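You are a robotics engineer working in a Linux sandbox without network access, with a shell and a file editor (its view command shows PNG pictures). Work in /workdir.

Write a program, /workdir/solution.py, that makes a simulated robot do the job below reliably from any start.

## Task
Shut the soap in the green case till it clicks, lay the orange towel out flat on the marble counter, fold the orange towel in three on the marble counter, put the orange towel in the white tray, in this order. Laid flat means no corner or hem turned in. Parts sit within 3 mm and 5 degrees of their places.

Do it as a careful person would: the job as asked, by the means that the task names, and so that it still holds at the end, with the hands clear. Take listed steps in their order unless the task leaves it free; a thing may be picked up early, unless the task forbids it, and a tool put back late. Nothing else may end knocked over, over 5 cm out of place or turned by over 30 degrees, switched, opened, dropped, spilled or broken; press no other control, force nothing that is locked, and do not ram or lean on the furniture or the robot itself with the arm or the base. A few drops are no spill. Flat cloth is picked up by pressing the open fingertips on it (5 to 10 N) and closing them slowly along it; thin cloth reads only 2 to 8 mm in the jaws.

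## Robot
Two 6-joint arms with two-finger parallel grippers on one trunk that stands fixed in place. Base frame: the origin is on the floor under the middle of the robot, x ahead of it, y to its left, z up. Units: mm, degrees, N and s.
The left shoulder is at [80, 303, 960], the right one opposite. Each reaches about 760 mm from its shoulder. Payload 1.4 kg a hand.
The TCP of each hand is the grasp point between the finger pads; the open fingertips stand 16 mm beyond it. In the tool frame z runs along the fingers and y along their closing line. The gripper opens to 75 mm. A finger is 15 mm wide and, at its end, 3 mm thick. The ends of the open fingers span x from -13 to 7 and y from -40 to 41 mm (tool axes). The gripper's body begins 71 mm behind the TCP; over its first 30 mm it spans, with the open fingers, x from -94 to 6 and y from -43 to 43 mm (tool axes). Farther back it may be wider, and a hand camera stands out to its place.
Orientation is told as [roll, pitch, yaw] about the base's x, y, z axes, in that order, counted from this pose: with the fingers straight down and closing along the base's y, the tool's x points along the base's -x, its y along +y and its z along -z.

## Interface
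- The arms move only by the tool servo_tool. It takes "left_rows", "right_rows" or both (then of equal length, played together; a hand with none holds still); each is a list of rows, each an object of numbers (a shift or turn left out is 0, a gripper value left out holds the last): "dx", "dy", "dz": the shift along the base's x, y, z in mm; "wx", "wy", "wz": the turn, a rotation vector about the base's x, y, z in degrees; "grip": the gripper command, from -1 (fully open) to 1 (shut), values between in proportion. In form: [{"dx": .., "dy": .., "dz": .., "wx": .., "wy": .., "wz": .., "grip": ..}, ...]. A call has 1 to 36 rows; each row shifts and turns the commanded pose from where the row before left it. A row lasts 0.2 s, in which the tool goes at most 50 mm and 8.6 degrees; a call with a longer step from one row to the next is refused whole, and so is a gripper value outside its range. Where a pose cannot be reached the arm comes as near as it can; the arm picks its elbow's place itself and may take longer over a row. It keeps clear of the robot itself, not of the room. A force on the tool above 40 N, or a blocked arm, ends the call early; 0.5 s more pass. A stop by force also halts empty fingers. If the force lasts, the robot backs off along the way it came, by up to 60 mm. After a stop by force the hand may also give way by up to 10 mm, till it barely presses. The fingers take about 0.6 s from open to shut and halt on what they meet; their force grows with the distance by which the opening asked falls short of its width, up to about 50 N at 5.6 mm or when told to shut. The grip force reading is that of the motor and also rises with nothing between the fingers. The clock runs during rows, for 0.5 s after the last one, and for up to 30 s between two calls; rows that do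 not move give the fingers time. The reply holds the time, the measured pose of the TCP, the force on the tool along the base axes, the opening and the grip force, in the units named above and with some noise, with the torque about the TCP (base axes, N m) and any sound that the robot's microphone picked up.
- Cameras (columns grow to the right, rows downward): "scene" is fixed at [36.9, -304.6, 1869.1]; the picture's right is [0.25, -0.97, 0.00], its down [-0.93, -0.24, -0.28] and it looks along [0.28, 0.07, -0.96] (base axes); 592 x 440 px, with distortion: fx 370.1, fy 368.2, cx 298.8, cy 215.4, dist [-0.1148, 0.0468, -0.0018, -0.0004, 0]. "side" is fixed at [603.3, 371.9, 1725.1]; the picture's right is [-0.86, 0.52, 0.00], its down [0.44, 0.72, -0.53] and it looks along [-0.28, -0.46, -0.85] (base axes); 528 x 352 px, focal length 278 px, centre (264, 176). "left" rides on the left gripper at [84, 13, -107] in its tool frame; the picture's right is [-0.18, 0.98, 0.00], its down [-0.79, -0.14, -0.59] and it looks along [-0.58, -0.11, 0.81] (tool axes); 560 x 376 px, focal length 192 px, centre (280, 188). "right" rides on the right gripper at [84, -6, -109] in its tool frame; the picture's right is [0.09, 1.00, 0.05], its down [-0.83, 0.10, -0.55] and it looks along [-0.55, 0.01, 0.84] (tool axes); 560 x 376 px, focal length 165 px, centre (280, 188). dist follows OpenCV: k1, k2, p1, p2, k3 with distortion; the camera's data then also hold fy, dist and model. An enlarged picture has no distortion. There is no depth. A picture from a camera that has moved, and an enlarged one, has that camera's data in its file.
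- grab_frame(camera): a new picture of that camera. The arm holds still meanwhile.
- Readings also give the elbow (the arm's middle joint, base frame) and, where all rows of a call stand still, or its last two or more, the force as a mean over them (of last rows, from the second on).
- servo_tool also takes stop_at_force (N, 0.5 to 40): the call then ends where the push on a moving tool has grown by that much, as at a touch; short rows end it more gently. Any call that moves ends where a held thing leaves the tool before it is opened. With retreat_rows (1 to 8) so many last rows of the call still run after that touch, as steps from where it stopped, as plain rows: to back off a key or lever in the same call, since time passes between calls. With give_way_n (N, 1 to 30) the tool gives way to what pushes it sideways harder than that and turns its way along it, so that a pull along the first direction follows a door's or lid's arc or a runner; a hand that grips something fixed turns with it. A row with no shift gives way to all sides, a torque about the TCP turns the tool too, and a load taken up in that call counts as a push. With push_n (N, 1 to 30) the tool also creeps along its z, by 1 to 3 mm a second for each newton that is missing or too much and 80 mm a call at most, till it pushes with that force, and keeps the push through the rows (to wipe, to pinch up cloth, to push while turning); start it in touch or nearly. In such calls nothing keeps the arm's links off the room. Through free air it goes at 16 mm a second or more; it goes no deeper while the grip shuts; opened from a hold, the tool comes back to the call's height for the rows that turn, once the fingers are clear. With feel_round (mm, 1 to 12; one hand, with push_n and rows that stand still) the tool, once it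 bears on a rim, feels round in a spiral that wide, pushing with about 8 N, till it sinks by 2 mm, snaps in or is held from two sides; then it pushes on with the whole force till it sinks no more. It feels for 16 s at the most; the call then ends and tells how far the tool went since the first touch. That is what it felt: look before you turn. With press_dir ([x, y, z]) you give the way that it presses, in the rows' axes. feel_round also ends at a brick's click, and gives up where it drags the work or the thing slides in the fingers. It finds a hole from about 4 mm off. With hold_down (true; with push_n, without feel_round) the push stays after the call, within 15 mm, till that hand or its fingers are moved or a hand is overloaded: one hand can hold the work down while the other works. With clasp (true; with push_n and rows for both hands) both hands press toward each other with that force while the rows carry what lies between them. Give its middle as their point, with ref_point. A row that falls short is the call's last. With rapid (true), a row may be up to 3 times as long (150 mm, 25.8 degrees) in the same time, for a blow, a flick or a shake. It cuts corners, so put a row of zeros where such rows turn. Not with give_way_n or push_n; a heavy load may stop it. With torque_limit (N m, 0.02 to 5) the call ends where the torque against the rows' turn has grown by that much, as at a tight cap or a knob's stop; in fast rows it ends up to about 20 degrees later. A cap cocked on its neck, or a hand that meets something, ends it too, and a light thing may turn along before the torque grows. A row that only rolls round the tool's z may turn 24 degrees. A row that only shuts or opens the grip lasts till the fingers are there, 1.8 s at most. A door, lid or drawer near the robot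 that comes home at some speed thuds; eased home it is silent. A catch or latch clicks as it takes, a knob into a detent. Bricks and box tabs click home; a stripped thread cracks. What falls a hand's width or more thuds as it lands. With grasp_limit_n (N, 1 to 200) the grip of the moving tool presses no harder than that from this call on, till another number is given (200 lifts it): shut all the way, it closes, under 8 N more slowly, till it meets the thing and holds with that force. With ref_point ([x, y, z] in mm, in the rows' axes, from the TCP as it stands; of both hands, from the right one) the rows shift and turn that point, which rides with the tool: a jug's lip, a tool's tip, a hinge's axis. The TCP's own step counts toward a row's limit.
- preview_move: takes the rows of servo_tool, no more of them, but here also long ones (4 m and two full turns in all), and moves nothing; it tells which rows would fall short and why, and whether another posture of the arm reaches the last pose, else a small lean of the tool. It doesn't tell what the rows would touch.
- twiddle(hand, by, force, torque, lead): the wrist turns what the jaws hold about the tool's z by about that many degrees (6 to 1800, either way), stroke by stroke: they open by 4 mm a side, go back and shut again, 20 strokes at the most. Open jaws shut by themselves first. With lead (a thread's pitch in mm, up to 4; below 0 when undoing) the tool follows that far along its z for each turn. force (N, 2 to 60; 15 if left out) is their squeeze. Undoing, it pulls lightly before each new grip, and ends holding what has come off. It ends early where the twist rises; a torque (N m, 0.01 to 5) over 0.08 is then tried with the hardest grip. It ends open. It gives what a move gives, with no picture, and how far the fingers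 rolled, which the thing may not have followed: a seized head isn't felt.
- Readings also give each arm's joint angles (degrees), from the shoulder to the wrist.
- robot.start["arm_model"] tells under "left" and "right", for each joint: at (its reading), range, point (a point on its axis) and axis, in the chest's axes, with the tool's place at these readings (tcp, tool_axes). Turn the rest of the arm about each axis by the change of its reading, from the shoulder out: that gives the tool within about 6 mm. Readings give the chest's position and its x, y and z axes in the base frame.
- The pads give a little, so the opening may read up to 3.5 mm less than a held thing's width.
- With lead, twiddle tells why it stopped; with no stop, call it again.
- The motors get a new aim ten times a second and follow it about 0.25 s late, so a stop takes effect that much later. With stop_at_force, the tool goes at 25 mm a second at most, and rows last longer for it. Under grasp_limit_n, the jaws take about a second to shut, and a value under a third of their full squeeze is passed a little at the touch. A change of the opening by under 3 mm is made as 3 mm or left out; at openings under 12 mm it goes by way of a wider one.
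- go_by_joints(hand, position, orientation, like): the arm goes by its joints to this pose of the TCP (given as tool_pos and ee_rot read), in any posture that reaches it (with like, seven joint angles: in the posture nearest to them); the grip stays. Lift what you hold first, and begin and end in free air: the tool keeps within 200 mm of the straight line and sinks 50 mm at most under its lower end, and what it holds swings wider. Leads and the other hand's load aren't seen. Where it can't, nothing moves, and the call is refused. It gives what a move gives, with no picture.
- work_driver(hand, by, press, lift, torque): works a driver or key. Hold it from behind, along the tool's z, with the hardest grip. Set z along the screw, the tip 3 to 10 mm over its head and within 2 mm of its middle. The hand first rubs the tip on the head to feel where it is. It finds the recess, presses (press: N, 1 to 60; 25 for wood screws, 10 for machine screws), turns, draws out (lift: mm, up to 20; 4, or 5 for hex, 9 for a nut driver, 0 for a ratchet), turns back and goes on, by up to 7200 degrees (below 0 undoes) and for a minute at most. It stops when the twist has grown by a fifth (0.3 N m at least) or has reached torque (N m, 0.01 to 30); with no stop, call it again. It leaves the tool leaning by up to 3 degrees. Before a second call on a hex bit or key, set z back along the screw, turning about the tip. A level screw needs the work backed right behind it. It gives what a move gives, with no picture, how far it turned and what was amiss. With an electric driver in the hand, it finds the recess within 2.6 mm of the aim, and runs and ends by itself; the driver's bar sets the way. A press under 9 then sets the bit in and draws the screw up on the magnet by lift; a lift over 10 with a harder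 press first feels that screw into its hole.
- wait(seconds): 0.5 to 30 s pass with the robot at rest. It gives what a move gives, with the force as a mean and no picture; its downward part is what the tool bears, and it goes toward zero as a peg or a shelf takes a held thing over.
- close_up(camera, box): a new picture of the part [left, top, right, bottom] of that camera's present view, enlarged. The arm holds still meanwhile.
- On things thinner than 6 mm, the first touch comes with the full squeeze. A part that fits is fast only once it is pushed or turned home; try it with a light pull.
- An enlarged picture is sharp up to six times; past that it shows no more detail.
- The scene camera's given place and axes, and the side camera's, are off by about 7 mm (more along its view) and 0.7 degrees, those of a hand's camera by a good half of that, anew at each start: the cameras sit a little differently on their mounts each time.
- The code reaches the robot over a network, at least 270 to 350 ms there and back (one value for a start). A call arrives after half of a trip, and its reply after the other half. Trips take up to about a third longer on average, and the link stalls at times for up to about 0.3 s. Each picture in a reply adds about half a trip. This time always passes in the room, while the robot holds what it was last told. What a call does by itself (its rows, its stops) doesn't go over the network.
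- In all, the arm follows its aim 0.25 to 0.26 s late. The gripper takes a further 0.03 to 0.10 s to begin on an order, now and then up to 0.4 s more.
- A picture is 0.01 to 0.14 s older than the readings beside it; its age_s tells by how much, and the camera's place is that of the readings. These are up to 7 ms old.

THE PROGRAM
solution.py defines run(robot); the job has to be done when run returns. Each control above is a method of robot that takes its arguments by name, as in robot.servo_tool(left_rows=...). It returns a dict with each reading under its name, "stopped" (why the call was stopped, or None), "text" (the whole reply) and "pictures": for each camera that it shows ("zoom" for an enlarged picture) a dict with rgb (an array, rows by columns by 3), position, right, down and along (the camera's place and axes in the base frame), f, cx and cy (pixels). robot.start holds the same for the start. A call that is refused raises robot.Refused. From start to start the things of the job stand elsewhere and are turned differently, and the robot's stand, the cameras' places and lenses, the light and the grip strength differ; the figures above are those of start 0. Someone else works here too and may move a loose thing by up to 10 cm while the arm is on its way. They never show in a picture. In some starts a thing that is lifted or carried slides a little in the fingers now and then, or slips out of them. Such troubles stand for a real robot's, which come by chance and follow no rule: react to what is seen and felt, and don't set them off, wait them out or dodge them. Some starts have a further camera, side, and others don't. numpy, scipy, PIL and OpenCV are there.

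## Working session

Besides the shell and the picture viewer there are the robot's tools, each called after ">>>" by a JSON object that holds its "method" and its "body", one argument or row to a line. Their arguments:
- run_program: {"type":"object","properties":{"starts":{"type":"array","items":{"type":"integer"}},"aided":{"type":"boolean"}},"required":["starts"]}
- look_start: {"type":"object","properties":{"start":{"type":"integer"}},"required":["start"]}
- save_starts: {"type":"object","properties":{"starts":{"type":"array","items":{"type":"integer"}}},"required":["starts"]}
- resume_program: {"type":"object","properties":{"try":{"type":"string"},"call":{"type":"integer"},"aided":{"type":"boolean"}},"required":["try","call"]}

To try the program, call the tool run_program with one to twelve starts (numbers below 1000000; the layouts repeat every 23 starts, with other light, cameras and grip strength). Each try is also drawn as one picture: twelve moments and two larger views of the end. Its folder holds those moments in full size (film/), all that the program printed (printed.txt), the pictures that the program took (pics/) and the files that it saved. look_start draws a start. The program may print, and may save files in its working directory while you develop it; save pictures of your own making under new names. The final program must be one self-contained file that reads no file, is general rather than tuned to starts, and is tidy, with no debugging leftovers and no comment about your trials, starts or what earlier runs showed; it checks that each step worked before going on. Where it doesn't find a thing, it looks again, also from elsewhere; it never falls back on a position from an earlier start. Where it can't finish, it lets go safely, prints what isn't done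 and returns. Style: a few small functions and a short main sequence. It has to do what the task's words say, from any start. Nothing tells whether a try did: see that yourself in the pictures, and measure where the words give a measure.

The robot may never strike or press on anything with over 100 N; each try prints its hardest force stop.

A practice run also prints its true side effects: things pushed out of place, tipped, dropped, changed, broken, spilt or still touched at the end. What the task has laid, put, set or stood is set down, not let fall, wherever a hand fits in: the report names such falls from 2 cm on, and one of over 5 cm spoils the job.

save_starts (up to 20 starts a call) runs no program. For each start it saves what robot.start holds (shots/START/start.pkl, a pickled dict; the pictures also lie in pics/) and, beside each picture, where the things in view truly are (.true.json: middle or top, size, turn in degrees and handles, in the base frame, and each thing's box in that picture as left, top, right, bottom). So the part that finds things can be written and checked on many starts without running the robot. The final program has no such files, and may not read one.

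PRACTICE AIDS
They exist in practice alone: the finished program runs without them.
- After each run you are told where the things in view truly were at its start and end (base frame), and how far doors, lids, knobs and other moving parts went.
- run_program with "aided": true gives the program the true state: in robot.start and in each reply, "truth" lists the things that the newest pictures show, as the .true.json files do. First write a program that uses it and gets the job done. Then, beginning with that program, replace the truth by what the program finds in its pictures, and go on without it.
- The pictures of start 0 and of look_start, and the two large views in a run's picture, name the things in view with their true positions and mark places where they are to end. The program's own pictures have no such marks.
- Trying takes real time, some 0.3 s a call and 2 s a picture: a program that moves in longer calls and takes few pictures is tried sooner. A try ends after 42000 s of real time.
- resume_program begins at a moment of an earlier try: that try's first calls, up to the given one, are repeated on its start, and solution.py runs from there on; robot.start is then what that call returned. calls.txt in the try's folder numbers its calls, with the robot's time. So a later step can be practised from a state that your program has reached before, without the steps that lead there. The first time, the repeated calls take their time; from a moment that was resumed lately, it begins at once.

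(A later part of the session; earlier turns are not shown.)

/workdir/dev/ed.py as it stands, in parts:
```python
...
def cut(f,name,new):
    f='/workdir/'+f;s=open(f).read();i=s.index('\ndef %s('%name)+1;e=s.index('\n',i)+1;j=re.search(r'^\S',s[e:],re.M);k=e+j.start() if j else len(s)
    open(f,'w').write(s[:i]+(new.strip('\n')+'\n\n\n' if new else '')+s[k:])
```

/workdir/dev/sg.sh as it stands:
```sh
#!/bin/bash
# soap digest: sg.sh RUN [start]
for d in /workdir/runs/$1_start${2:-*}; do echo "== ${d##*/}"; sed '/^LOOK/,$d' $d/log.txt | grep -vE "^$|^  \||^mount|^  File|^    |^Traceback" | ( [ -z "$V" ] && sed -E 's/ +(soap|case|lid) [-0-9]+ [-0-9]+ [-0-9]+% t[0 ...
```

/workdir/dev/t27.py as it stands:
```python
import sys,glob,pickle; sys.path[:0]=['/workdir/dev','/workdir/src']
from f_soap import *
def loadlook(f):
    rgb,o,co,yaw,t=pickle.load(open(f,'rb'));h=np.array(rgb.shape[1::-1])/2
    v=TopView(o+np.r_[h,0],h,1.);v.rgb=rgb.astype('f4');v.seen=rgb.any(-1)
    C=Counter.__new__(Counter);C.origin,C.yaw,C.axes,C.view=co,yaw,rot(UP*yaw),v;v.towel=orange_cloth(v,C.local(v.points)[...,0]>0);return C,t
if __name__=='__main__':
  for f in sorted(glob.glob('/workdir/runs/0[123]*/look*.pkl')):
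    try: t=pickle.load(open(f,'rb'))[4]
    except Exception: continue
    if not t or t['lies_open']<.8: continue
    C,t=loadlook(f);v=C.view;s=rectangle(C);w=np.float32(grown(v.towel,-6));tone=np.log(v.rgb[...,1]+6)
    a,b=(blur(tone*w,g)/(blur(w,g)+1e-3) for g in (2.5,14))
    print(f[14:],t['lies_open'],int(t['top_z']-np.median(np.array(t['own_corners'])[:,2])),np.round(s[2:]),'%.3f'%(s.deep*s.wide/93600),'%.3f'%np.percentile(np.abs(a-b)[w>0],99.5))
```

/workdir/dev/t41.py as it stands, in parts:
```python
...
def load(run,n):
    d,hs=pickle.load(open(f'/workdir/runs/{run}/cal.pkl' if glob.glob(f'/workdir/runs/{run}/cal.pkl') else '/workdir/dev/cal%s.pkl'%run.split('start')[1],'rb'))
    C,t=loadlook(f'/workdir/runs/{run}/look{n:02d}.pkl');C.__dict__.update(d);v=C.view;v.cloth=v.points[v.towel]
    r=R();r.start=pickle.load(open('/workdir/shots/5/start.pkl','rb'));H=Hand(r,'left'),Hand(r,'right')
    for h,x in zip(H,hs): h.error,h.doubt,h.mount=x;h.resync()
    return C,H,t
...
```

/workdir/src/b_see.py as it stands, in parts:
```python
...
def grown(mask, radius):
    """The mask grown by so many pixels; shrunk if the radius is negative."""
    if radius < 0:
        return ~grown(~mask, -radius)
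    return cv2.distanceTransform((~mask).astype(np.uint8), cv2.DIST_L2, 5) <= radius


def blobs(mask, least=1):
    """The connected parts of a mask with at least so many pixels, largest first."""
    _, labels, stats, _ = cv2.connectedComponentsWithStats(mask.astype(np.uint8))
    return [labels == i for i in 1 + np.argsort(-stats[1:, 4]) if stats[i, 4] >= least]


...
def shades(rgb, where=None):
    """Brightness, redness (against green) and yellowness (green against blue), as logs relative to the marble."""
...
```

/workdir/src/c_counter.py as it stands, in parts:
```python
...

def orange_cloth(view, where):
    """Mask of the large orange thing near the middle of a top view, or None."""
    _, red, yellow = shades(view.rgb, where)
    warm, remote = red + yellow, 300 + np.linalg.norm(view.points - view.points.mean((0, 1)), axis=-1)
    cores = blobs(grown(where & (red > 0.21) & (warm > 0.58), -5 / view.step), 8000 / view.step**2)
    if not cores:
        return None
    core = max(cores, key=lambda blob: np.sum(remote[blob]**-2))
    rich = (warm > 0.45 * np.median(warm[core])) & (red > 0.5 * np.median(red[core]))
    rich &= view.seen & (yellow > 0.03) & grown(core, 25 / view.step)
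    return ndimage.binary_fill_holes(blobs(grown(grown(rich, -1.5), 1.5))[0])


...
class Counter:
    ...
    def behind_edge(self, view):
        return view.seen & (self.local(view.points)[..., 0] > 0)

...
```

```bash
cd /workdir/dev; cat > t61.py <<'E'
import sys,glob,pickle,json; sys.path[:0]=['/workdir/dev','/workdir/src']
from t27 import *
from multiprocessing import Pool
def new(view, where):
    _, red, yellow = shades(view.rgb, where)
    warm, remote = red + yellow, 300 + np.linalg.norm(view.points - view.points.mean((0, 1)), axis=-1)
    cores = blobs(grown(where & (red > 0.1) & (yellow > 0.1) & (warm + red > 0.77), -4 / view.step), 5000 / view.step**2)
    if not cores:
        return None
    core = max(cores, key=lambda blob: np.sum((warm[blob] / remote[blob])**2))
    rich = (warm > 0.45 * np.median(warm[core])) & (red > 0.5 * np.median(red[core])) | (warm > 0.8 * np.median(warm[core]))&(red>0.1)
    rich &= view.seen & (yellow > 0.03) & grown(core, 25 / view.step)
    return ndimage.binary_fill_holes(blobs(grown(grown(rich, -1.5), 1.5))[0])
def f(fn):
    try: C,t=loadlook(fn)
    except Exception as e: return
    v=C.view;m=new(v,C.behind_edge(v))
    return fn[14:],t and t['lies_open'],v.towel.sum()/93600,m.sum()/93600
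if __name__=='__main__':
  R=[r for r in Pool(4).map(f,sorted(glob.glob('/workdir/runs/*/look*.pkl'))) if r];print(len(R))
  for r in R:
    if abs(r[2]-r[3])>.004: print(r[0],r[1],'%.3f %.3f'%r[2:])
E
time python t61.py; nproc
```

```text
410
017_start12/look01.pkl 0.33 0.333 0.342
017_start12/look02.pkl 0.33 0.293 0.344
017_start12/look03.pkl 0.34 0.340 0.350
017_start12/look04.pkl 0.34 0.342 0.352
017_start12/look06.pkl 0.35 0.352 0.359
017_start2/look06.pkl 0.39 0.388 0.397
019_start12/look01.pkl 0.33 0.333 0.342
019_start13/look03.pkl 0.29 0.248 0.286
023_start12/look01.pkl 0.33 0.333 0.342
023_start12/look02.pkl 0.33 0.334 0.343
023_start12/look03.pkl 0.33 0.334 0.343
023_start12/look04.pkl 0.33 0.334 0.343
023_start12/look05.pkl 0.33 0.334 0.343
023_start12/look06.pkl 0.33 0.335 0.344
023_start12/look07.pkl 0.33 0.335 0.344
023_start12/look08.pkl 0.33 0.335 0.344
024_start12/look01.pkl 0.33 0.333 0.342
024_start2/look04.pkl 0.53 0.514 0.551
025_start12/look01.pkl 0.33 0.333 0.342
026_start12/look01.pkl 0.33 0.333 0.342
026_start2/look05.pkl 0.3 0.249 0.300
027_start12/look01.pkl 0.33 0.333 0.343
027_start12/look02.pkl 0.36 0.361 0.368
027_start12/look03.pkl 0.52 0.535 0.539
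028_start12/look01.pkl 0.33 0.333 0.342
028_start12/look02.pkl 0.49 0.500 0.504
028_start5/look02.pkl 0.3 0.292 0.308
029_start13/look06.pkl 0.29 0.274 0.299
029_start5/look05.pkl 0.96 0.993 0.998
029_start5/look08.pkl 0.64 0.658 0.673
052_start5/look04.pkl 0.4 0.450 0.455
052_start5/look11.pkl 0.91 0.993 0.997
054_start10/look03.pkl 0.34 0.243 0.342
054_start10/look08.pkl 0.64 0.610 0.648
054_start14/look03.pkl 0.34 0.346 0.365
2
real	0m32.554s
user	0m59.462s
sys	0m4.268s
```

```bash
cd /workdir/dev; cat > t62.py <<'E'
from t61 import *
ims=[]
for fn in ['017_start12/look01','029_start5/look08','054_start14/look03','052_start5/look11']:
    C,t=loadlook(f'/workdir/runs/{fn}.pkl');v=C.view;m=new(v,C.behind_edge(v));im=v.rgb.astype('u1').copy();im[m&~v.towel]=(0,0,255);ims.append(cv2.resize(im,None,fx=.7,fy=.7))
cv2.imwrite('../v/a.png',np.hstack(ims)[...,::-1])
E
python t62.py
```

```text
Traceback (most recent call last):
  File "/workdir/dev/t62.py", line 5, in <module>
    cv2.imwrite('../v/a.png',np.hstack(ims)[...,::-1])
                             ~~~~~~~~~^^^^^
ValueError: all the input array dimensions except for the concatenation axis must match exactly, but along dimension 0, the array at index 0 has size 588 and the array at index 2 has size 420
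```

View /workdir/v/a.png

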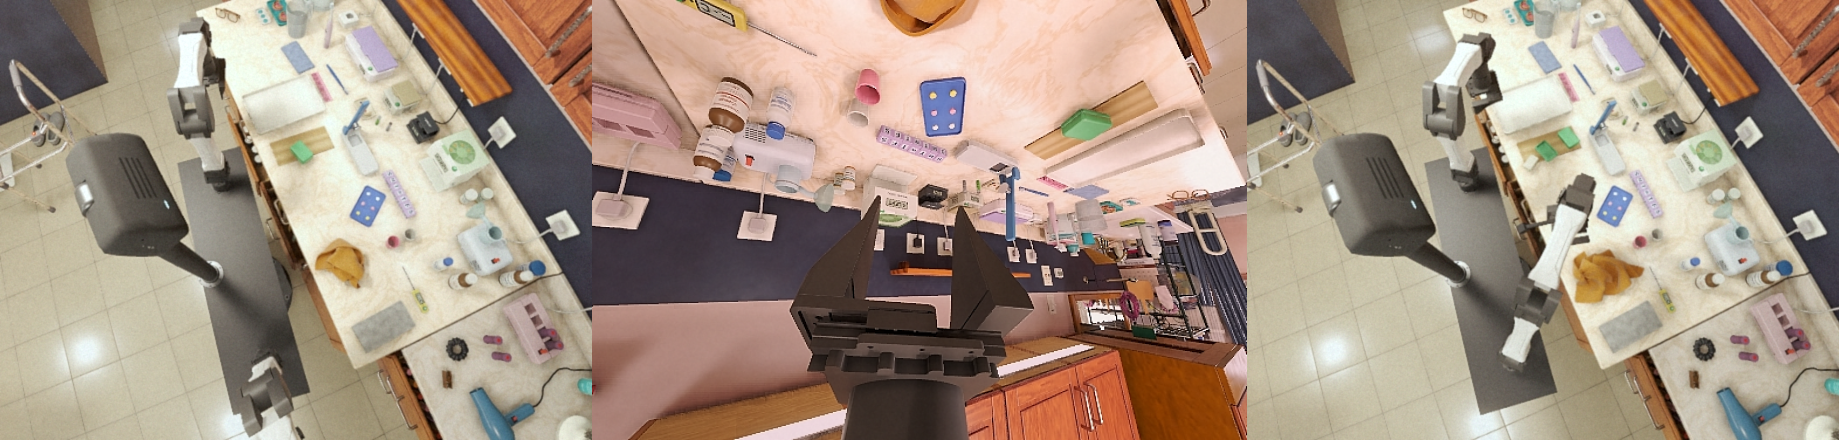

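```bash
cd /workdir/dev; sed -i 's/cv2.resize(im,None,fx=.7,fy=.7)/cv2.resize(im,(im.shape[1]*400\/\/im.shape[0],400))/' t62.py; python t62.py
```

```text
(no output)
```

View /workdir/v/a.png

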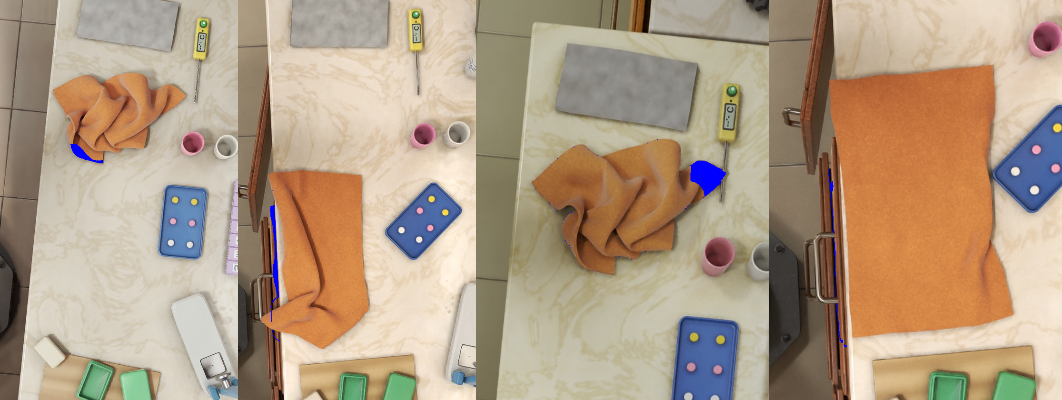

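```bash
cd /workdir/dev; python - <<'E'
import re
s=open('t61.py').read()
a=s.index('def new');b=s.index('def f(')
s=s[:a]+'''def new(view, where):
    """Mask of the large orange thing near the middle of a top view, or None."""
    bright, red, yellow = shades(view.rgb, where)
    warm, remote = red + yellow, 300 + np.linalg.norm(view.points - view.points.mean((0, 1)), axis=-1)
    cores = blobs(grown(where & (red > 0.1) & (yellow > 0.1) & (warm + red > 0.77), -4 / view.step), 5000 / view.step**2)
    if not cores:
        return None
    core = max(cores, key=lambda blob: np.sum((warm[blob] / remote[blob])**2))
    warm, red = warm / np.median(warm[core]), red / np.median(red[core])
    rich = ((warm > 0.45) & (red > 0.5) | (warm > 0.8) & (red > 0.3)) & (yellow > 0.03) & grown(core, 25 / view.step)
    rich &= where | view.seen & (bright > np.median(bright[core]) - 0.3)
    return ndimage.binary_fill_holes(blobs(grown(grown(rich, -1.5), 1.5))[0])
'''+s[b:]
open('t61.py','w').write(s)
E
python t61.py | grep -v start12
```

```text
410
017_start2/look06.pkl 0.39 0.388 0.397
019_start13/look03.pkl 0.29 0.248 0.286
024_start2/look04.pkl 0.53 0.514 0.551
026_start13/look04.pkl 0.96 1.003 0.991
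026_start2/look05.pkl 0.3 0.249 0.299
027_start5/look03.pkl 0.31 0.328 0.320
027_start5/look04.pkl 0.33 0.338 0.331
028_start13/look06.pkl 0.71 0.748 0.724
028_start5/look02.pkl 0.3 0.292 0.308
028_start5/look07.pkl 0.52 0.545 0.533
029_start13/look03.pkl 0.9 0.930 0.920
029_start13/look04.pkl 0.97 1.001 0.994
029_start13/look05.pkl 0.62 0.646 0.640
029_start13/look06.pkl 0.29 0.274 0.291
029_start5/look08.pkl 0.64 0.658 0.652
052_start5/look04.pkl 0.4 0.450 0.408
052_start5/look07.pkl 0.84 0.929 0.889
052_start5/look08.pkl 0.88 0.948 0.922
052_start5/look09.pkl 0.88 0.945 0.920
052_start5/look10.pkl 0.91 1.012 0.963
052_start5/look11.pkl 0.91 0.993 0.952
052_start5/look12.pkl 0.71 0.776 0.752
053_start13/look06.pkl 0.94 0.975 0.970
053_start13/look07.pkl 0.99 1.025 1.018
053_start13/look08.pkl 0.98 1.030 1.022
053_start13/look12.pkl 0.36 0.370 0.364
053_start27/look21.pkl 0.19 0.197 0.192
053_start7/look10.pkl 0.94 1.004 0.995
053_start7/look12.pkl 0.75 0.795 0.787
053_start7/look14.pkl 0.42 0.445 0.439
054_start10/look03.pkl 0.34 0.243 0.342
054_start10/look08.pkl 0.64 0.610 0.648
054_start14/look03.pkl 0.34 0.346 0.365
054_start15/look14.pkl 0.62 0.680 0.673
054_start15/look23.pkl 0.33 0.362 0.353
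054_start3/look11.pkl 0.52 0.545 0.539
```

```bash
cd /workdir/dev; python - <<'E'
s=open('t61.py').read()
s=s.replace('''    rich = ((warm > 0.45) & (red > 0.5) | (warm > 0.8) & (red > 0.3)) & (yellow > 0.03) & grown(core, 25 / view.step)
    rich &= where | view.seen & (bright > np.median(bright[core]) - 0.3)
''','''    rich = (warm > 0.45) & (red > 0.5) | where & (warm > 0.8) & (red > 0.3)
    rich &= view.seen & (yellow > 0.03) & grown(core, 25 / view.step)
''').replace('bright, red, yellow','_, red, yellow')
open('t61.py','w').write(s)
from ed import *
new=s[s.index('def new'):s.index('def f(')].replace('def new','def orange_cloth')
cut('c_counter.py','orange_cloth',new)
E
cat ed.py; python t61.py | grep -v start12; sed -n 8,28p ../src/c_counter.py
```

```text
import re
def sub(f,a,b,n=1):
    f='/workdir/'+f;s=open(f).read();assert a in s,(f,a);open(f,'w').write(s.replace(a,b,n))
def cut(f,name,new):
    f='/workdir/'+f;s=open(f).read();i=s.index('\ndef %s('%name)+1;e=s.index('\n',i)+1;j=re.search(r'^\S',s[e:],re.M);k=e+j.start() if j else len(s)
    open(f,'w').write(s[:i]+(new.strip('\n')+'\n\n\n' if new else '')+s[k:])
410
017_start2/look06.pkl 0.39 0.388 0.397
019_start13/look03.pkl 0.29 0.248 0.286
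024_start2/look04.pkl 0.53 0.514 0.551
026_start2/look05.pkl 0.3 0.249 0.300
028_start5/look02.pkl 0.3 0.292 0.308
029_start13/look06.pkl 0.29 0.274 0.299
029_start5/look05.pkl 0.96 0.993 0.998
029_start5/look08.pkl 0.64 0.658 0.673
052_start5/look04.pkl 0.4 0.450 0.455
052_start5/look11.pkl 0.91 0.993 0.997
054_start10/look03.pkl 0.34 0.243 0.342
054_start10/look08.pkl 0.64 0.610 0.648
054_start14/look03.pkl 0.34 0.346 0.365
CRUISE = 945.0                               # with the fingertips at this level a hand passes over everything


def orange_cloth(view, where):
    """Mask of the large orange thing near the middle of a top view, or None."""
    _, red, yellow = shades(view.rgb, where)
    warm, remote = red + yellow, 300 + np.linalg.norm(view.points - view.points.mean((0, 1)), axis=-1)
    cores = blobs(grown(where & (red > 0.21) & (warm > 0.58), -5 / view.step), 8000 / view.step**2)
    if not cores:
        return None
    core = max(cores, key=lambda blob: np.sum(remote[blob]**-2))
    rich = (warm > 0.45 * np.median(warm[core])) & (red > 0.5 * np.median(red[core]))
    rich &= view.seen & (yellow > 0.03) & grown(core, 25 / view.step)
    return ndimage.binary_fill_holes(blobs(grown(grown(rich, -1.5), 1.5))[0])


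def front_edge(view):
    """A point on the counter's front edge, and the heading that leads from it onto the counter."""
    bright, red, yellow = shades(view.rgb, view.seen)
    marble = view.seen & (bright > -0.35) & (np.abs(red) < 0.08) & (np.abs(yellow) < 0.14)
    tone = (bright - np.abs(red) - np.abs(yellow)).astype(np.float32)Traceback (most recent call last):
  File "<stdin>", line 10, in <module>
  File "/workdir/dev/ed.py", line 5, in cut
    f='/workdir/'+f;s=open(f).read();i=s.index('\ndef %s('%name)+1;e=s.index('\n',i)+1;j=re.search(r'^\S',s[e:],re.M);k=e+j.start() if j else len(s)
                      ~~~~^^^
FileNotFoundError: [Errno 2] No such file or directory: '/workdir/c_counter.py'
```

```bash
cd /workdir/dev; cat > t62.py <<'E'
from t61 import *
ims=[]
for fn in ['052_start5/look04','052_start5/look11','053_start7/look10','028_start13/look06','053_start13/look08','054_start15/look23']:
    C,t=loadlook(f'/workdir/runs/{fn}.pkl');v=C.view;w=C.behind_edge(v);m=new(v,w);b,r,y=shades(v.rgb,w);k=m&w;cutm=m&~w&(b<np.median(b[k])-.3)
    print(fn,[np.median(x[cutm]).round(2) for x in (b,r,y)],[np.median(x[k]).round(2) for x in (b,r,y)])
    x0=np.argwhere(m)[:,1].min()-15;im=v.rgb.astype('u1').copy();a=im[:600,max(x0,0):max(x0,0)+110].copy();im[cutm]=(0,0,255);im[m&~w&~cutm]=(0,255,0);ims+=[a,im[:600,max(x0,0):max(x0,0)+110]]
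cv2.imwrite('../v/a.png',np.hstack(ims)[60:560,:,::-1])
E
python t62.py
```

```text
052_start5/look04 [np.float32(-0.79), np.float32(0.4), np.float32(0.28)] [np.float32(-0.11), np.float32(0.38), np.float32(0.47)]
052_start5/look11 [np.float32(-0.62), np.float32(0.4), np.float32(0.29)] [np.float32(-0.08), np.float32(0.38), np.float32(0.48)]
053_start7/look10 [np.float32(-0.37), np.float32(0.35), np.float32(0.34)] [np.float32(0.13), np.float32(0.42), np.float32(0.71)]
028_start13/look06 [np.float32(-0.56), np.float32(0.34), np.float32(0.26)] [np.float32(0.03), np.float32(0.38), np.float32(0.52)]
053_start13/look08 [np.float32(-0.5), np.float32(0.29), np.float32(0.23)] [np.float32(0.05), np.float32(0.37), np.float32(0.51)]
054_start15/look23 [np.float32(-0.53), np.float32(0.4), np.float32(0.4)] [np.float32(-0.08), np.float32(0.44), np.float32(0.59)]
```

View /workdir/v/a.png

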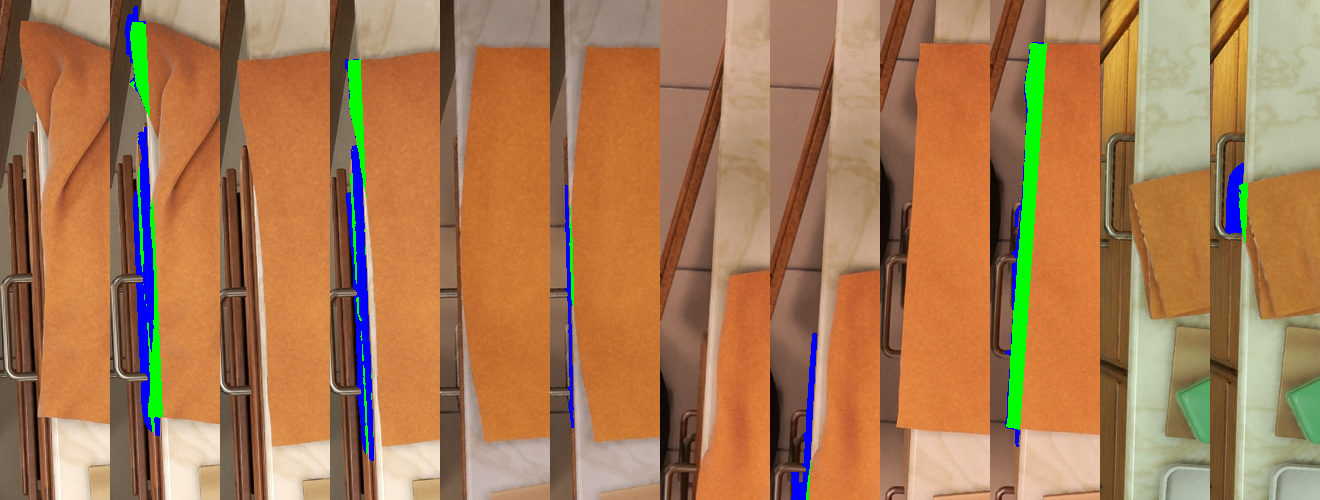

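```bash
cd /workdir/dev; python - <<'E'
from ed import *
cut('src/c_counter.py','orange_cloth','''def orange_cloth(view, where):
    """Mask of the large orange thing near the middle of a top view, or None."""
    bright, red, yellow = shades(view.rgb, where)
    warm, remote = red + yellow, 300 + np.linalg.norm(view.points - view.points.mean((0, 1)), axis=-1)
    vivid = where & (red > 0.1) & (yellow > 0.1) & (warm + red > 0.77)
    cores = blobs(grown(vivid, -4 / view.step), 5000 / view.step**2)
    if not cores:
        return None
    core = max(cores, key=lambda blob: np.sum((warm[blob] / remote[blob])**2))
    warm, red = warm / np.median(warm[core]), red / np.median(red[core])
    rich = ((warm > 0.45) & (red > 0.5) | (warm > 0.8) & (red > 0.3)) & (yellow > 0.03) & grown(core, 25 / view.step)
    rich &= where | view.seen & (bright > np.median(bright[core]) - 0.3)
    return ndimage.binary_fill_holes(blobs(grown(grown(rich, -1.5), 1.5))[0])
''')
E
cd ..; for s in 45 15 3 18 14; do echo == $s; tail -7 runs/054_start$s/log.txt | grep -vE "^  File|^    |^Trace" | cut -c1-170; grep -B3 "^LOOK" runs/054_start$s/log.txt | tail -9 | cut -c1-170; done 2>&1 | grep -E "==|LOOK|pinch|stopp"; python - <<'E'
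import cv2,re,numpy as np
ims=[]
for s,k in (('054_start45',3),('054_start15',3),('054_start3',3),('054_start18',1),('054_start14',1),('053_start7',1),('053_start13',1)):
    d='/workdir/runs/'+s;n=re.findall(r'LOOK d(\d+)',open(d+'/log.txt').read())[-k:]
    for x in n:
        i=cv2.imread(f'{d}/d{int(x):02d}.png')[50:390,170:430];cv2.putText(i,s[-7:],(3,18),0,.6,(255,0,0),2);ims.append(i)
ims+=[ims[0]*0]*(-len(ims)%7);cv2.imwrite('v/a.png',np.vstack([np.hstack(ims[i:i+7]) for i in (0,7)]))
E
```

```text
== 45
  pinch right at [  41. -204.] yaw 80 lean 0 err [0.7 0.4 3.3] 7.4 c0 67 w 12.2
LOOK d52 895s 0.36 244x136 g9 r0.31 0.36 [[18, -135, 2], [-1, -28, 18], [208, 25, 27], [249, -52, 6]]
  pinch left at [ 51. -85.] yaw -80 lean 19 err [ 0.7 -0.9  4.1] 7.4 c0 60 w 13.0
LOOK d53 933s 0.31 216x135 g6 r0.47 0.31 [[60, 212, 6], [69, 320, 20], [274, 306, 18], [274, 229, 7]]
== 15
LOOK d88 1363s 0.36 239x141 g11 r0.23 0.33 [[202, -89, 10], [199, -6, 26], [10, 22, 16], [-14, -90, 9]]
ns   pinch left at [ 47. -74.] yaw -89 lean 18 err [-12.9  11.7   2.8] 8.7 c3 64 w 8.0
LOOK d89 1408s 0.32 220x134 g29 r0.26 0.3 [[272, 209, 19], [254, 284, 25], [109, 344, 28], [107, 236, 12]]
== 3
LOOK d46 1289s 0.38 258x136 g4 r0.08 0.36 [[80, 124, 2], [58, 243, 12], [301, 269, 18], [312, 171, 5]]
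ns   pinch left at [108. 196.] yaw -79 lean 0 err [2.5 0.7 2.8] 8.5 c1 68 w 10.9
LOOK d47 1332s 0.36 244x138 g9 r0.29 0.33 [[70, 124, 2], [66, 245, 12], [310, 215, 24], [278, 123, 1]]
  pinch right at [  64. -307.] yaw 91 lean 20 err [0.4 1.2 4.3] 14.5 c1 61 w 11.7
LOOK d46 1289s 0.38 258x136 g4 r0.08 0.36 [[80, 124, 2], [58, 243, 12], [301, 269, 18], [312, 171, 5]]
ns   pinch left at [108. 196.] yaw -79 lean 0 err [2.5 0.7 2.8] 8.5 c1 68 w 10.9
LOOK d47 1332s 0.36 244x138 g9 r0.29 0.33 [[70, 124, 2], [66, 245, 12], [310, 215, 24], [278, 123, 1]]
== 18
LOOK d86 1323s 0.39 253x142 g4 r0.10 0.38 [[14, -114, 15], [17, -15, 28], [253, -35, 40], [256, -109, 21]]
  pinch left at [ 70. -90.] yaw -93 lean 5 err [ 2.2 -3.6  4.1] 6.9 c0 61 w 11.6
LOOK d87 1365s 0.36 238x142 g5 r0.25 0.34 [[83, 348, 17], [72, 452, 25], [301, 449, 42], [291, 347, 22]]
LOOK d85 1294s 0.45 242x176 g23 r0.39 0.43 [[12, -114, 14], [9, -25, 40], [145, -216, 7], [255, -105, 29]]
  pinch right at [ 152. -208.] yaw -31 lean 0 err [ 2.  -0.7  3.9] 8.1 c2 11 w 3.6
LOOK d86 1323s 0.39 253x142 g4 r0.10 0.38 [[14, -114, 15], [17, -15, 28], [253, -35, 40], [256, -109, 21]]
  pinch left at [ 70. -90.] yaw -93 lean 5 err [ 2.2 -3.6  4.1] 6.9 c0 61 w 11.6
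LOOK d87 1365s 0.36 238x142 g5 r0.25 0.34 [[83, 348, 17], [72, 452, 25], [301, 449, 42], [291, 347, 22]]
== 14
LOOK d32 759s 0.36 249x136 g6 r0.22 0.36 [[38, -122, 19], [34, -19, 22], [266, -24, 32], [268, -109, 22]]
  pinch left at [ 62. -65.] yaw -86 lean 5 err [-0.7  0.2  4.5] 6.3 c1 52 w 11.5
LOOK d33 802s 0.38 260x135 g5 r0.19 0.36 [[61, 339, 23], [56, 442, 28], [297, 445, 34], [293, 357, 19]]
LOOK d31 728s 0.47 247x182 g28 r0.29 0.46 [[23, -125, 12], [5, -42, 33], [137, -225, 7], [266, -112, 24]]
  pinch right at [ 123. -202.] yaw -27 lean 0 err [ 0.4 -0.9  3. ] 7.4 c2 27 w 4.6
LOOK d32 759s 0.36 249x136 g6 r0.22 0.36 [[38, -122, 19], [34, -19, 22], [266, -24, 32], [268, -109, 22]]
  pinch left at [ 62. -65.] yaw -86 lean 5 err [-0.7  0.2  4.5] 6.3 c1 52 w 11.5
LOOK d33 802s 0.38 260x135 g5 r0.19 0.36 [[61, 339, 23], [56, 442, 28], [297, 445, 34], [293, 357, 19]]
```

View /workdir/v/a.png

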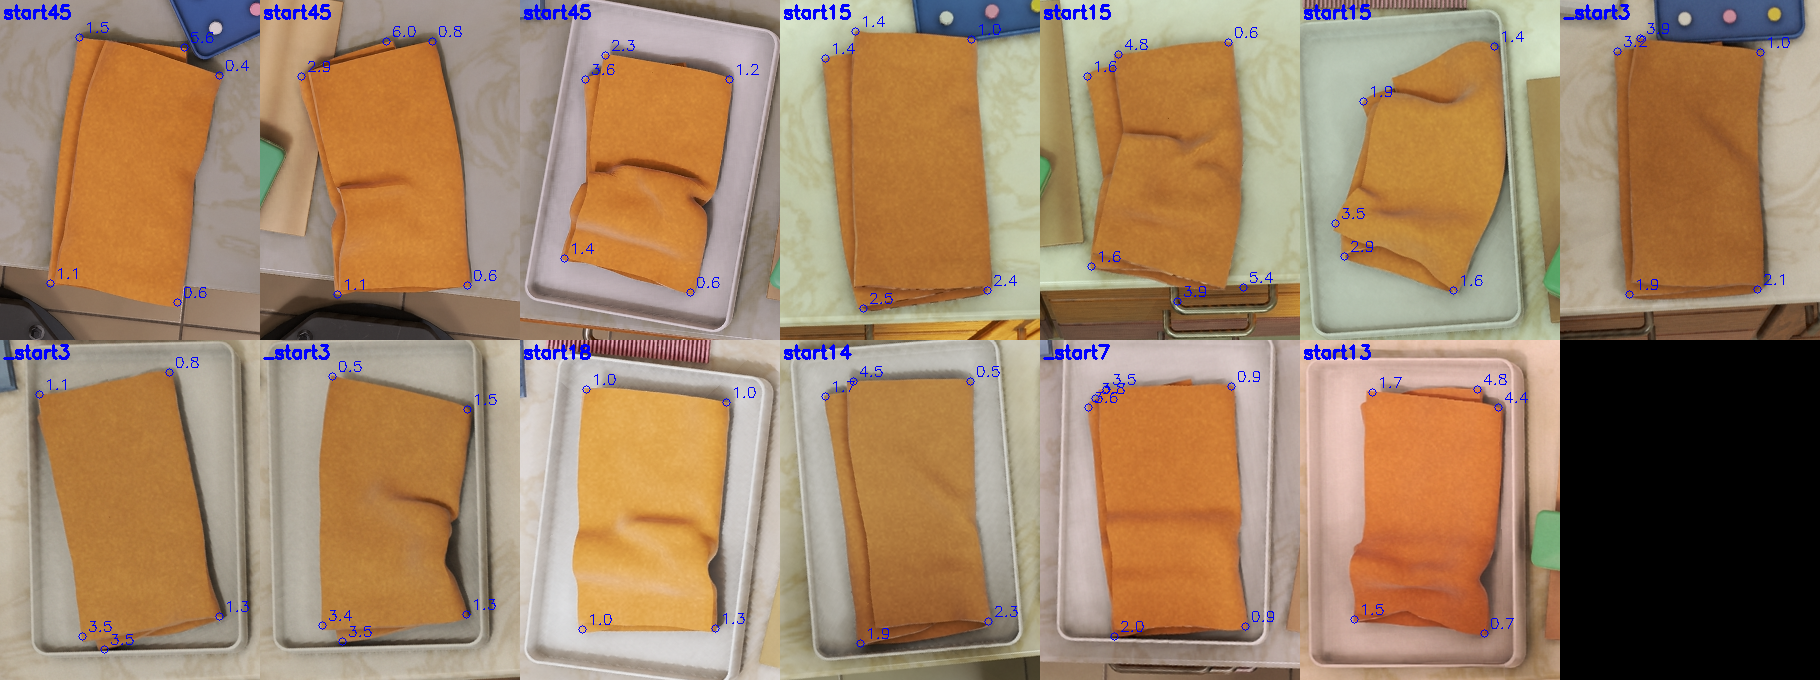

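```bash
cd /workdir; W=330 dev/sg.sh 054 18; W=330 dev/sg.sh 054 15; W=330 dev/sg.sh 054 45; V=1 W=500 dev/sg.sh 054 10
```

```text
== 054_start18
room 137 -93 257 robot [-337.7 -27.9 -765 ] 
take 0 left -5 w 35.4 free cake [4 0.4 7 ] 0 0 seen [3.4 -0.5 5.1] 
take 0 left -5 w 35.4 free cake [0.8 2.1 7 ] 1 0 seen [2.6 2.7 6.1] 
take 0 left -5 w 55.4 stopped: stopped in row 2 (left hand): the held thing left the tool; the commanded p [] free cake [0.1 -1 7 ] -4 0 seen [0.2 -0.6 4.2] 
take 0 left -5 w 55.4 free cake [0.3 -1 7 ] -4 0 seen [0.7 -0.9 4.9] L [268 182] yaw -13 lean 19 slid cake [-0 -0 7] -4 0 seen [0 -0.6 4.4] 
take 0 left -5 w 55.8 down lid [2.1 3.7 46 ] -1 1 down lid [1.9 0.6 25 ] 0 5 down lid [4.1 0.1 20 ] 0 0 squeezed lid [4.1 0.1 16 ] 0 5 pushed lid [11.7 -0.8 16 ] 0 5 30 lid [11.7 -0.8 15 ] 0 5 
take 0 left -5 w 55.6 free cake [-4.1 -0.1 7 ] -1 0 
take 0 left -5 w 35.4 free cake [1.7 -2.6 7 ] -1 0 seen [0.6 -0.9 4 ] 
take 0 left -5 w 55.6 down lid [-0.4 -2.2 48 ] -1 1 down lid [-0 -0 25] 0 0 down lid [-3.2 0.2 20 ] 0 0 squeezed lid [-5.1 -0.3 16 ] 0 5 pushed lid [1 0.3 15 ] 0 0 24 {'heard': 'snap'} lid [-0 -0 13] 0 0 

== 054_start15
room -17 -247 258 robot [-443.1 19.9 -765 ] L [152 31] yaw -27 lean 24 slid L [158 81] yaw -22 lean 25 slid 
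take 14 right -30 nsw 35.2 free cake [3.2 0.3 7 ] 4 0 seen [3.7 0.6 4 ] 
take 7 left -10 w 55.7 case -2 5 -3% t6 36;stopped: stopped in row 1 (left hand): the held thing left the tool; the commanded p [] free cake [2.8 1.1 7 ] 4 0 seen [3.3 2.3 4.2] 
take 3 left -5 w 55.4 free cake [2.3 2.2 7 ] 2 0 seen [2.4 3 4 ] ns L [288 74] yaw 58 lean 45 slid cake [2.3 2.2 7 ] 2 0 seen [2.4 3.3 4 ] 
take 13 left -25 w 57 free cake [2.3 2.2 7 ] 2 0 seen [2.3 5.1 4.1] 
take 4 left -25 w 55.7 down lid [3.1 0.4 58 ] 0 1 down lid [0.4 -0.9 31 ] 0 0 down lid [1.8 -1.4 24 ] 0 1 squeezed lid [2.7 -1 19 ] -1 7 pushed lid [12.1 0.1 16 ] 0 5 30 lid [13.4 -0.4 16 ] 0 5 
take 5 left -30 w 55.7 free cake [4 0.9 7 ] 1 0 
take 1 left -10 w 35.2 free cake [2.7 -0.9 7 ] 0 0 seen [2.8 -2.9 4.5] 
take 5 left -30 w 55.7 down lid [-1.3 0.5 51 ] 2 0 down lid [1.8 0.9 28 ] 0 1 down lid [-0.4 0.9 21 ] -1 2 squeezed lid [0 0 15] 0 0 pushed lid [0 0 15] 0 0 18 {'heard': 'snap'} lid [0 0 13] 0 0 

== 054_start45
room 6 -224 232 robot [-407.8 -51.8 -765 ] L [162 62] yaw -26 lean 25 slid R [133 58] yaw 36 lean 29 slid 
take 11 left -15 w 55.8 stopped: stopped in row 12 (left hand): the held thing left the tool; the commanded [] free 
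take 2 left -15 w 35.3 free cake [-0.9 -0.5 7 ] 0 0 seen [-0.7 -0.2 4.2] 
take 3 left -20 w 55.4 free cake [-0.9 -0.4 7 ] -1 0 seen [-0.8 -0.5 4.2] L [243 50] yaw 54 lean 34 slid cake [-0.9 -0.4 7 ] -1 0 seen [-0.8 -0.4 4.2] 
take 17 left -30 w 57.2 free cake [-0.9 -0.4 7 ] -1 0 seen [-0.9 -0.5 4.2] 
take 5 left -30 w 55.8 down lid [-1.8 -0.9 55 ] -1 0 down lid [-2.7 -1.3 31 ] 0 0 down lid [-4.9 -1.3 21 ] 0 0 squeezed lid [-6.3 -0.8 16 ] 0 5 pushed lid [-0 -0 14] 0 0 24 {'heard': 'snap'} lid [-0 -0 13] 0 0 

== 054_start10
room 361 65 232 robot [-286.2 65.4 -765 ] 
take 0 left -5 soap 0 1 0% t3 96;w 35.4 soap 1 0 0% t2 93; soap 0 -0 2% t4 84; case 4 -2 1% t0 100; soap -0 0 0% t2 93; case 1 0 0% t0 96; down cake [0.9 -0.4 42 ] 1 4 soap 0 -0 1% t2 92; case -1 -0 0% t0 93; down cake [1.3 0.5 27 ] 0 1 soap -0 1 0% t2 94; case 1 0 0% t0 81; down cake [1.3 0.5 15 ] 0 4 free cake [1.3 0.5 7 ] 3 0 case -0 -0 -1% t0 100; soap 1 -0 2% t4 100;seen [2.9 -0.2 5.3] 
take 3 left -5 lid 5 -2 0% t3 97;w 56 lid -2 -0 0% t2 100; case 1 -1 0% t0 100; down lid [-1.4 1.7 49 ] 0 0 case -0 -0 0% t0 100; down lid [0.9 -0.4 26 ] 0 0 down lid [-3.2 2.5 19 ] 0 0 squeezed lid [-5.4 0.2 16 ] 0 5 free lid [-5 1.1 16 ] 0 5 pushed lid [-0 -0 14] 1 0 24 {'heard': 'snap'} lid [-0 -0 13] 0 0 
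```

```bash
cd /workdir; python - <<'E'
import cv2,glob,pickle,numpy as np
rows=[]
for s in (18,15,45):
    ims=[]
    for f in sorted(glob.glob(f'runs/054_start{s}/parts*.pkl')):
        i=pickle.load(open(f,'rb'))[0];i=np.ascontiguousarray(i.transpose(1,0,2)[::-1,::-1,::-1])[60:400,100:360];ims.append(cv2.resize(i,None,fx=.62,fy=.62,interpolation=cv2.INTER_AREA))
    ims+=[ims[0]*0]*(11-len(ims));rows.append(np.hstack(ims))
cv2.imwrite('v/a.png',np.vstack(rows))
E
```

```text
(no output)
```

View /workdir/v/a.png

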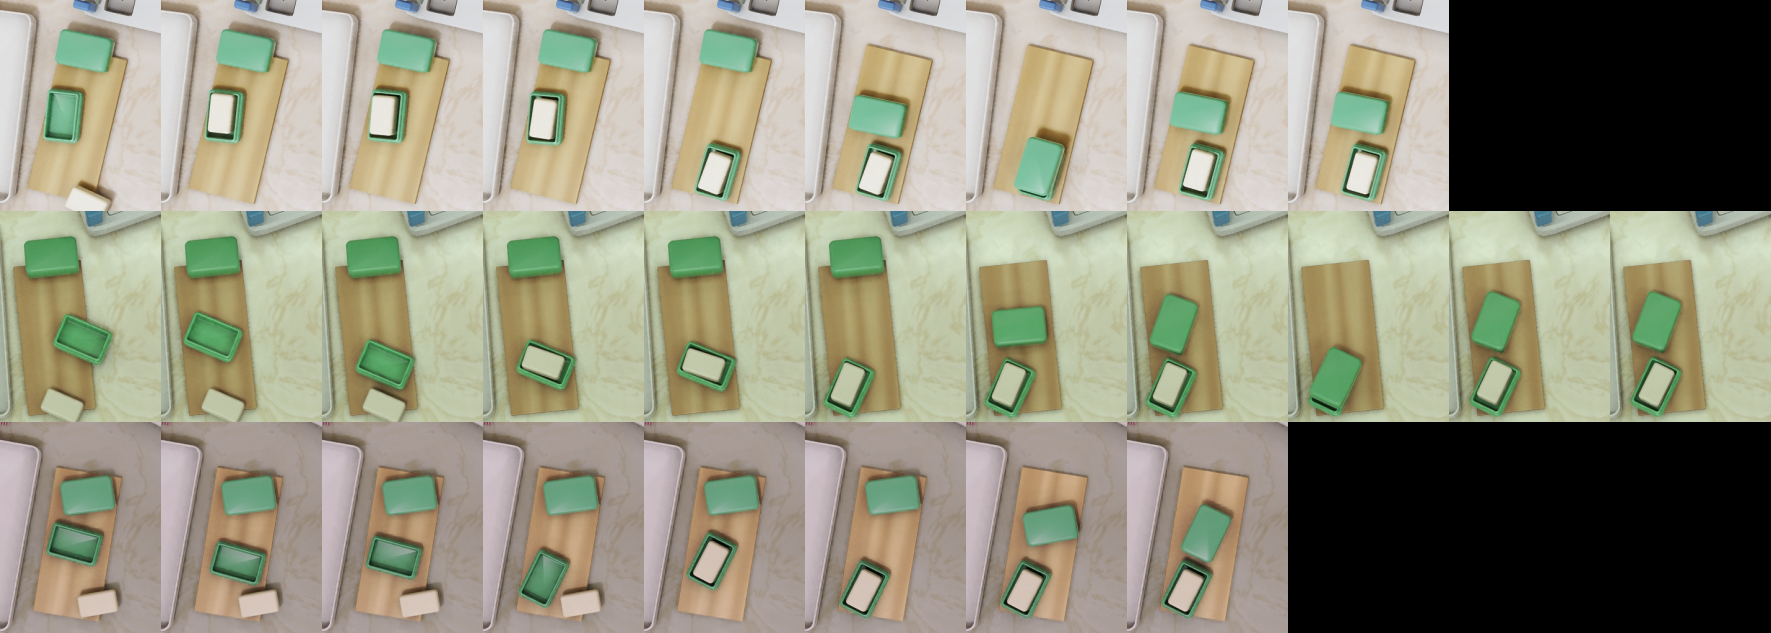

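```bash
cd /workdir; V=1 W=700 dev/sg.sh 054 18 | sed -n '3,4p;7p;9p'; V=1 W=700 dev/sg.sh 054 15 | sed -n '3p;7p;9p'; grep -hE "free +cake" -B1 runs/05[2-4]*/log.txt | grep -A1 "down  *cake" | grep -oE "(down|free) +cake.*" | tr '\n' ' ' | sed -E 's/ +/ /g; s/\.0\b//g; s/down cake/\n/g; s/free cake/->/g'
```

```text
take 0 left -5 soap 3 -0 3% t0 100;w 35.4 soap -1 0 2% t0 95; soap 0 0 0% t3 91; case 2 -2 0% t0 97; down cake [-2.4 3.8 46 ] 1 4 soap 0 0 1% t2 92; case -0 -1 0% t0 94; down cake [0.9 1.1 28 ] 0 1 soap -1 0 0% t1 93; case 1 0 0% t0 83; down cake [-0 -0 16] 0 3 free cake [4 0.4 7 ] 0 0 case -1 1 0% t0 100; soap 3 1 2% t5 98;seen [3.4 -0.5 5.1] 
take 0 left -5 soap 2 -3 0% t0 100;w 35.4 soap 0 -0 0% t3 92; soap -1 -0 0% t2 92; case -3 -3 0% t0 97; down cake [2.8 2.3 40 ] 0 0 soap -0 0 0% t1 90; case 1 1 0% t0 96; soap -0 0 0% t0 89; case 0 -1 0% t0 88; soap 0 -0 2% t2 84; case -0 2 0% t0 93; soap -1 1 -2% t5 93; case 1 -1 0% t0 89; down cake [2 0.2 18 ] 0 7 soap 0 -0 -1% t1 92; case -1 -0 0% t0 82; down cake [1 0.1 9 ] 0 5 free cake [0.8 2.1 7 ] 1 0 case 1 -0 0% t0 100; soap 4 3 6% t0 96;seen [2.6 2.7 6.1] 
take 0 left -5 lid 0 4 0% t3 97;w 55.8 lid -2 1 -1% t4 99; case -2 -3 0% t0 100; down lid [2.1 3.7 46 ] -1 1 case -0 0 0% t0 100; case -0 -0 0% t0 100; down lid [1.9 0.6 25 ] 0 5 down lid [4.1 0.1 20 ] 0 0 squeezed lid [4.1 0.1 16 ] 0 5 free lid [4.1 0.1 16 ] 0 5 pushed lid [11.7 -0.8 16 ] 0 5 30 lid [11.7 -0.8 15 ] 0 5 
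take 0 left -5 soap 2 -2 0% t0 100;w 35.4 soap -0 -1 0% t0 86; soap 0 0 0% t0 90; case -6 -2 0% t0 99; soap -0 -0 0% t0 89; case 1 -0 0% t0 97; down cake [-2.2 0.4 40 ] 0 0 soap 1 -0 2% t3 88; case 0 0 0% t0 95; down cake [1.2 -0.7 23 ] 0 1 soap -1 0 -1% t2 94; case 0 -1 0% t0 85; soap -0 0 0% t0 92; case -0 1 0% t0 86; down cake [1.2 -0.7 12 ] 0 1 free cake [1.7 -2.6 7 ] -1 0 case 1 2 0% t0 100; soap 2 0 0% t3 98;seen [0.6 -0.9 4 ] 
take 14 right -30 ns soap 10 -6 3% t1 100;w 35.2 soap 2 -2 4% t0 89; soap 0 0 0% t0 90; case 13 -8 5% t0 100; soap -1 -0 0% t0 88; case 1 0 2% t0 100; down cake [2.2 -0.1 43 ] 0 5 soap 1 1 0% t0 88; case -4 2 -1% t0 100; soap -0 -0 0% t0 88; case 0 1 0% t0 100; down cake [-0.5 -1.3 27 ] 0 5 soap 1 0 0% t1 93; case -0 -0 0% t0 98; soap 0 -0 0% t0 93; case 2 -1 1% t0 97; soap -0 0 0% t0 97; case 0 0 0% t0 95; down cake [0 0 14] 0 4 free cake [3.2 0.3 7 ] 4 0 case -0 -1 0% t0 100; soap 4 -1 0% t0 98;seen [3.7 0.6 4 ] 
take 4 left -25 lid -0 -0 1% t0 100;w 55.7 lid -1 -0 0% t0 99; case 4 1 1% t0 97; case -0 -0 0% t0 88; down lid [3.1 0.4 58 ] 0 1 case -0 -2 0% t0 95; case 0 0 0% t0 91; down lid [0.4 -0.9 31 ] 0 0 down lid [1.8 -1.4 24 ] 0 1 squeezed lid [2.7 -1 19 ] -1 7 free lid [3.6 -0.5 16 ] 0 4 pushed lid [12.1 0.1 16 ] 0 5 30 lid [13.4 -0.4 16 ] 0 5 
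take 1 left -10 soap -0 -1 1% t0 99;w 35.2 soap -1 -1 0% t0 91; soap -1 -1 0% t0 91; case 2 1 0% t0 97; down cake [1.8 -1.4 39 ] -1 1 soap 1 1 0% t0 94; case -1 0 0% t0 88; down cake [0.9 0.4 24 ] 0 1 soap 3 0 0% t1 96; case 0 -0 0% t0 77; soap 2 0 0% t1 91; case 1 -1 0% t0 75; soap -4 -0 0% t2 94; case -0 0 0% t0 79; soap -3 0 0% t5 90; case -0 0 0% t0 83; down cake [1.8 -1.4 10 ] 0 2 free cake [2.7 -0.9 7 ] 0 0 case 0 -0 0% t0 100; soap 2 -2 1% t7 99;seen [2.8 -2.9 4.5] 

 [ 1. 0.1 11. ] 0 0 -> [-0.1 1. 6. ] 1 0 
 [ 0.9 -0.5 15. ] -1 0 -> [0.9 1.8 6. ] -1 0 
 [ 1.4 -0.2 10. ] 0 2 -> [2.2 0.4 6. ] 1 0 
 [0.8 0.6 7. ] -1 2 -> [0.8 0.6 6. ] 0 0 
 [-1. -0.1 16. ] 0 1 -> [0. 0. 7.] 0 0 
 [ 1.3 0.5 15. ] 0 4 -> [1.3 0.5 7. ] 3 0 
 [ 2. -0.4 16. ] -1 1 -> [-0. -0. 6.] -1 0 
 [ 0. 0. 14.] 0 4 -> [3.2 0.3 7. ] 4 0 
 [ 1.8 -1.4 10. ] 0 2 -> [ 2.7 -0.9 7. ] 0 0 
 [-0. -0. 16.] 0 3 -> [4. 0.4 7. ] 0 0 
 [1. 0.1 9. ] 0 5 -> [0.8 2.1 7. ] 1 0 
 [ 1.2 -0.7 12. ] 0 1 -> [ 1.7 -2.6 7. ] -1 0 
 [ 0.8 0.6 10. ] 0 2 -> [0.8 0.6 6. ] 0 0 
 [ 0.5 -0.9 13. ] 1 6 -> [-0.9 -0.5 7. ] 0 0 
```

```bash
cd /workdir; python -c "
import json;d=json.load(open('shots/10/pics/000_scene.true.json'));print(d.keys())
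for t in d['things']:
  if 'soap' in t['name'] or 'top' in t or 'place' in str(t): print(t)"
```

```text
dict_keys(['time_s', 'things'])
{'name': 'green soap case', 'centre': [383.0, 395.0, 776.0], 'size': [56.0, 84.0, 18.0], 'yaw': 24.0, 'tilt': 0, 'foot_top_z': [767.0, 785.0], 'box': [288, 140, 311, 162]}
{'name': 'small soap cake', 'centre': [309.0, 360.0, 778.0], 'size': [36.0, 62.0, 22.0], 'yaw': 130.0, 'tilt': 0, 'foot_top_z': [767.0, 789.0], 'box': [276, 154, 292, 172]}
{'name': 'soap case lid', 'centre': [486.0, 427.0, 777.0], 'size': [56.0, 84.0, 20.0], 'yaw': -162.0, 'tilt': 0, 'foot_top_z': [767.0, 787.0], 'box': [310, 127, 333, 149]}
{'name': 'marble counter', 'top': [388.0, 452.0, 761.0], 'size': [1320.0, 314.0], 'yaw': -83.0}
{'name': 'white tray', 'top': [384.0, 628.0, 765.0], 'size': [296.0, 196.0], 'yaw': 7.0}
{'name': 'soap board', 'centre': [402.0, 421.0, 764.0], 'size': [240.0, 110.0, 6.0], 'yaw': 4.0, 'tilt': 0, 'foot_top_z': [761.0, 767.0], 'box': [270, 126, 335, 163]}
```

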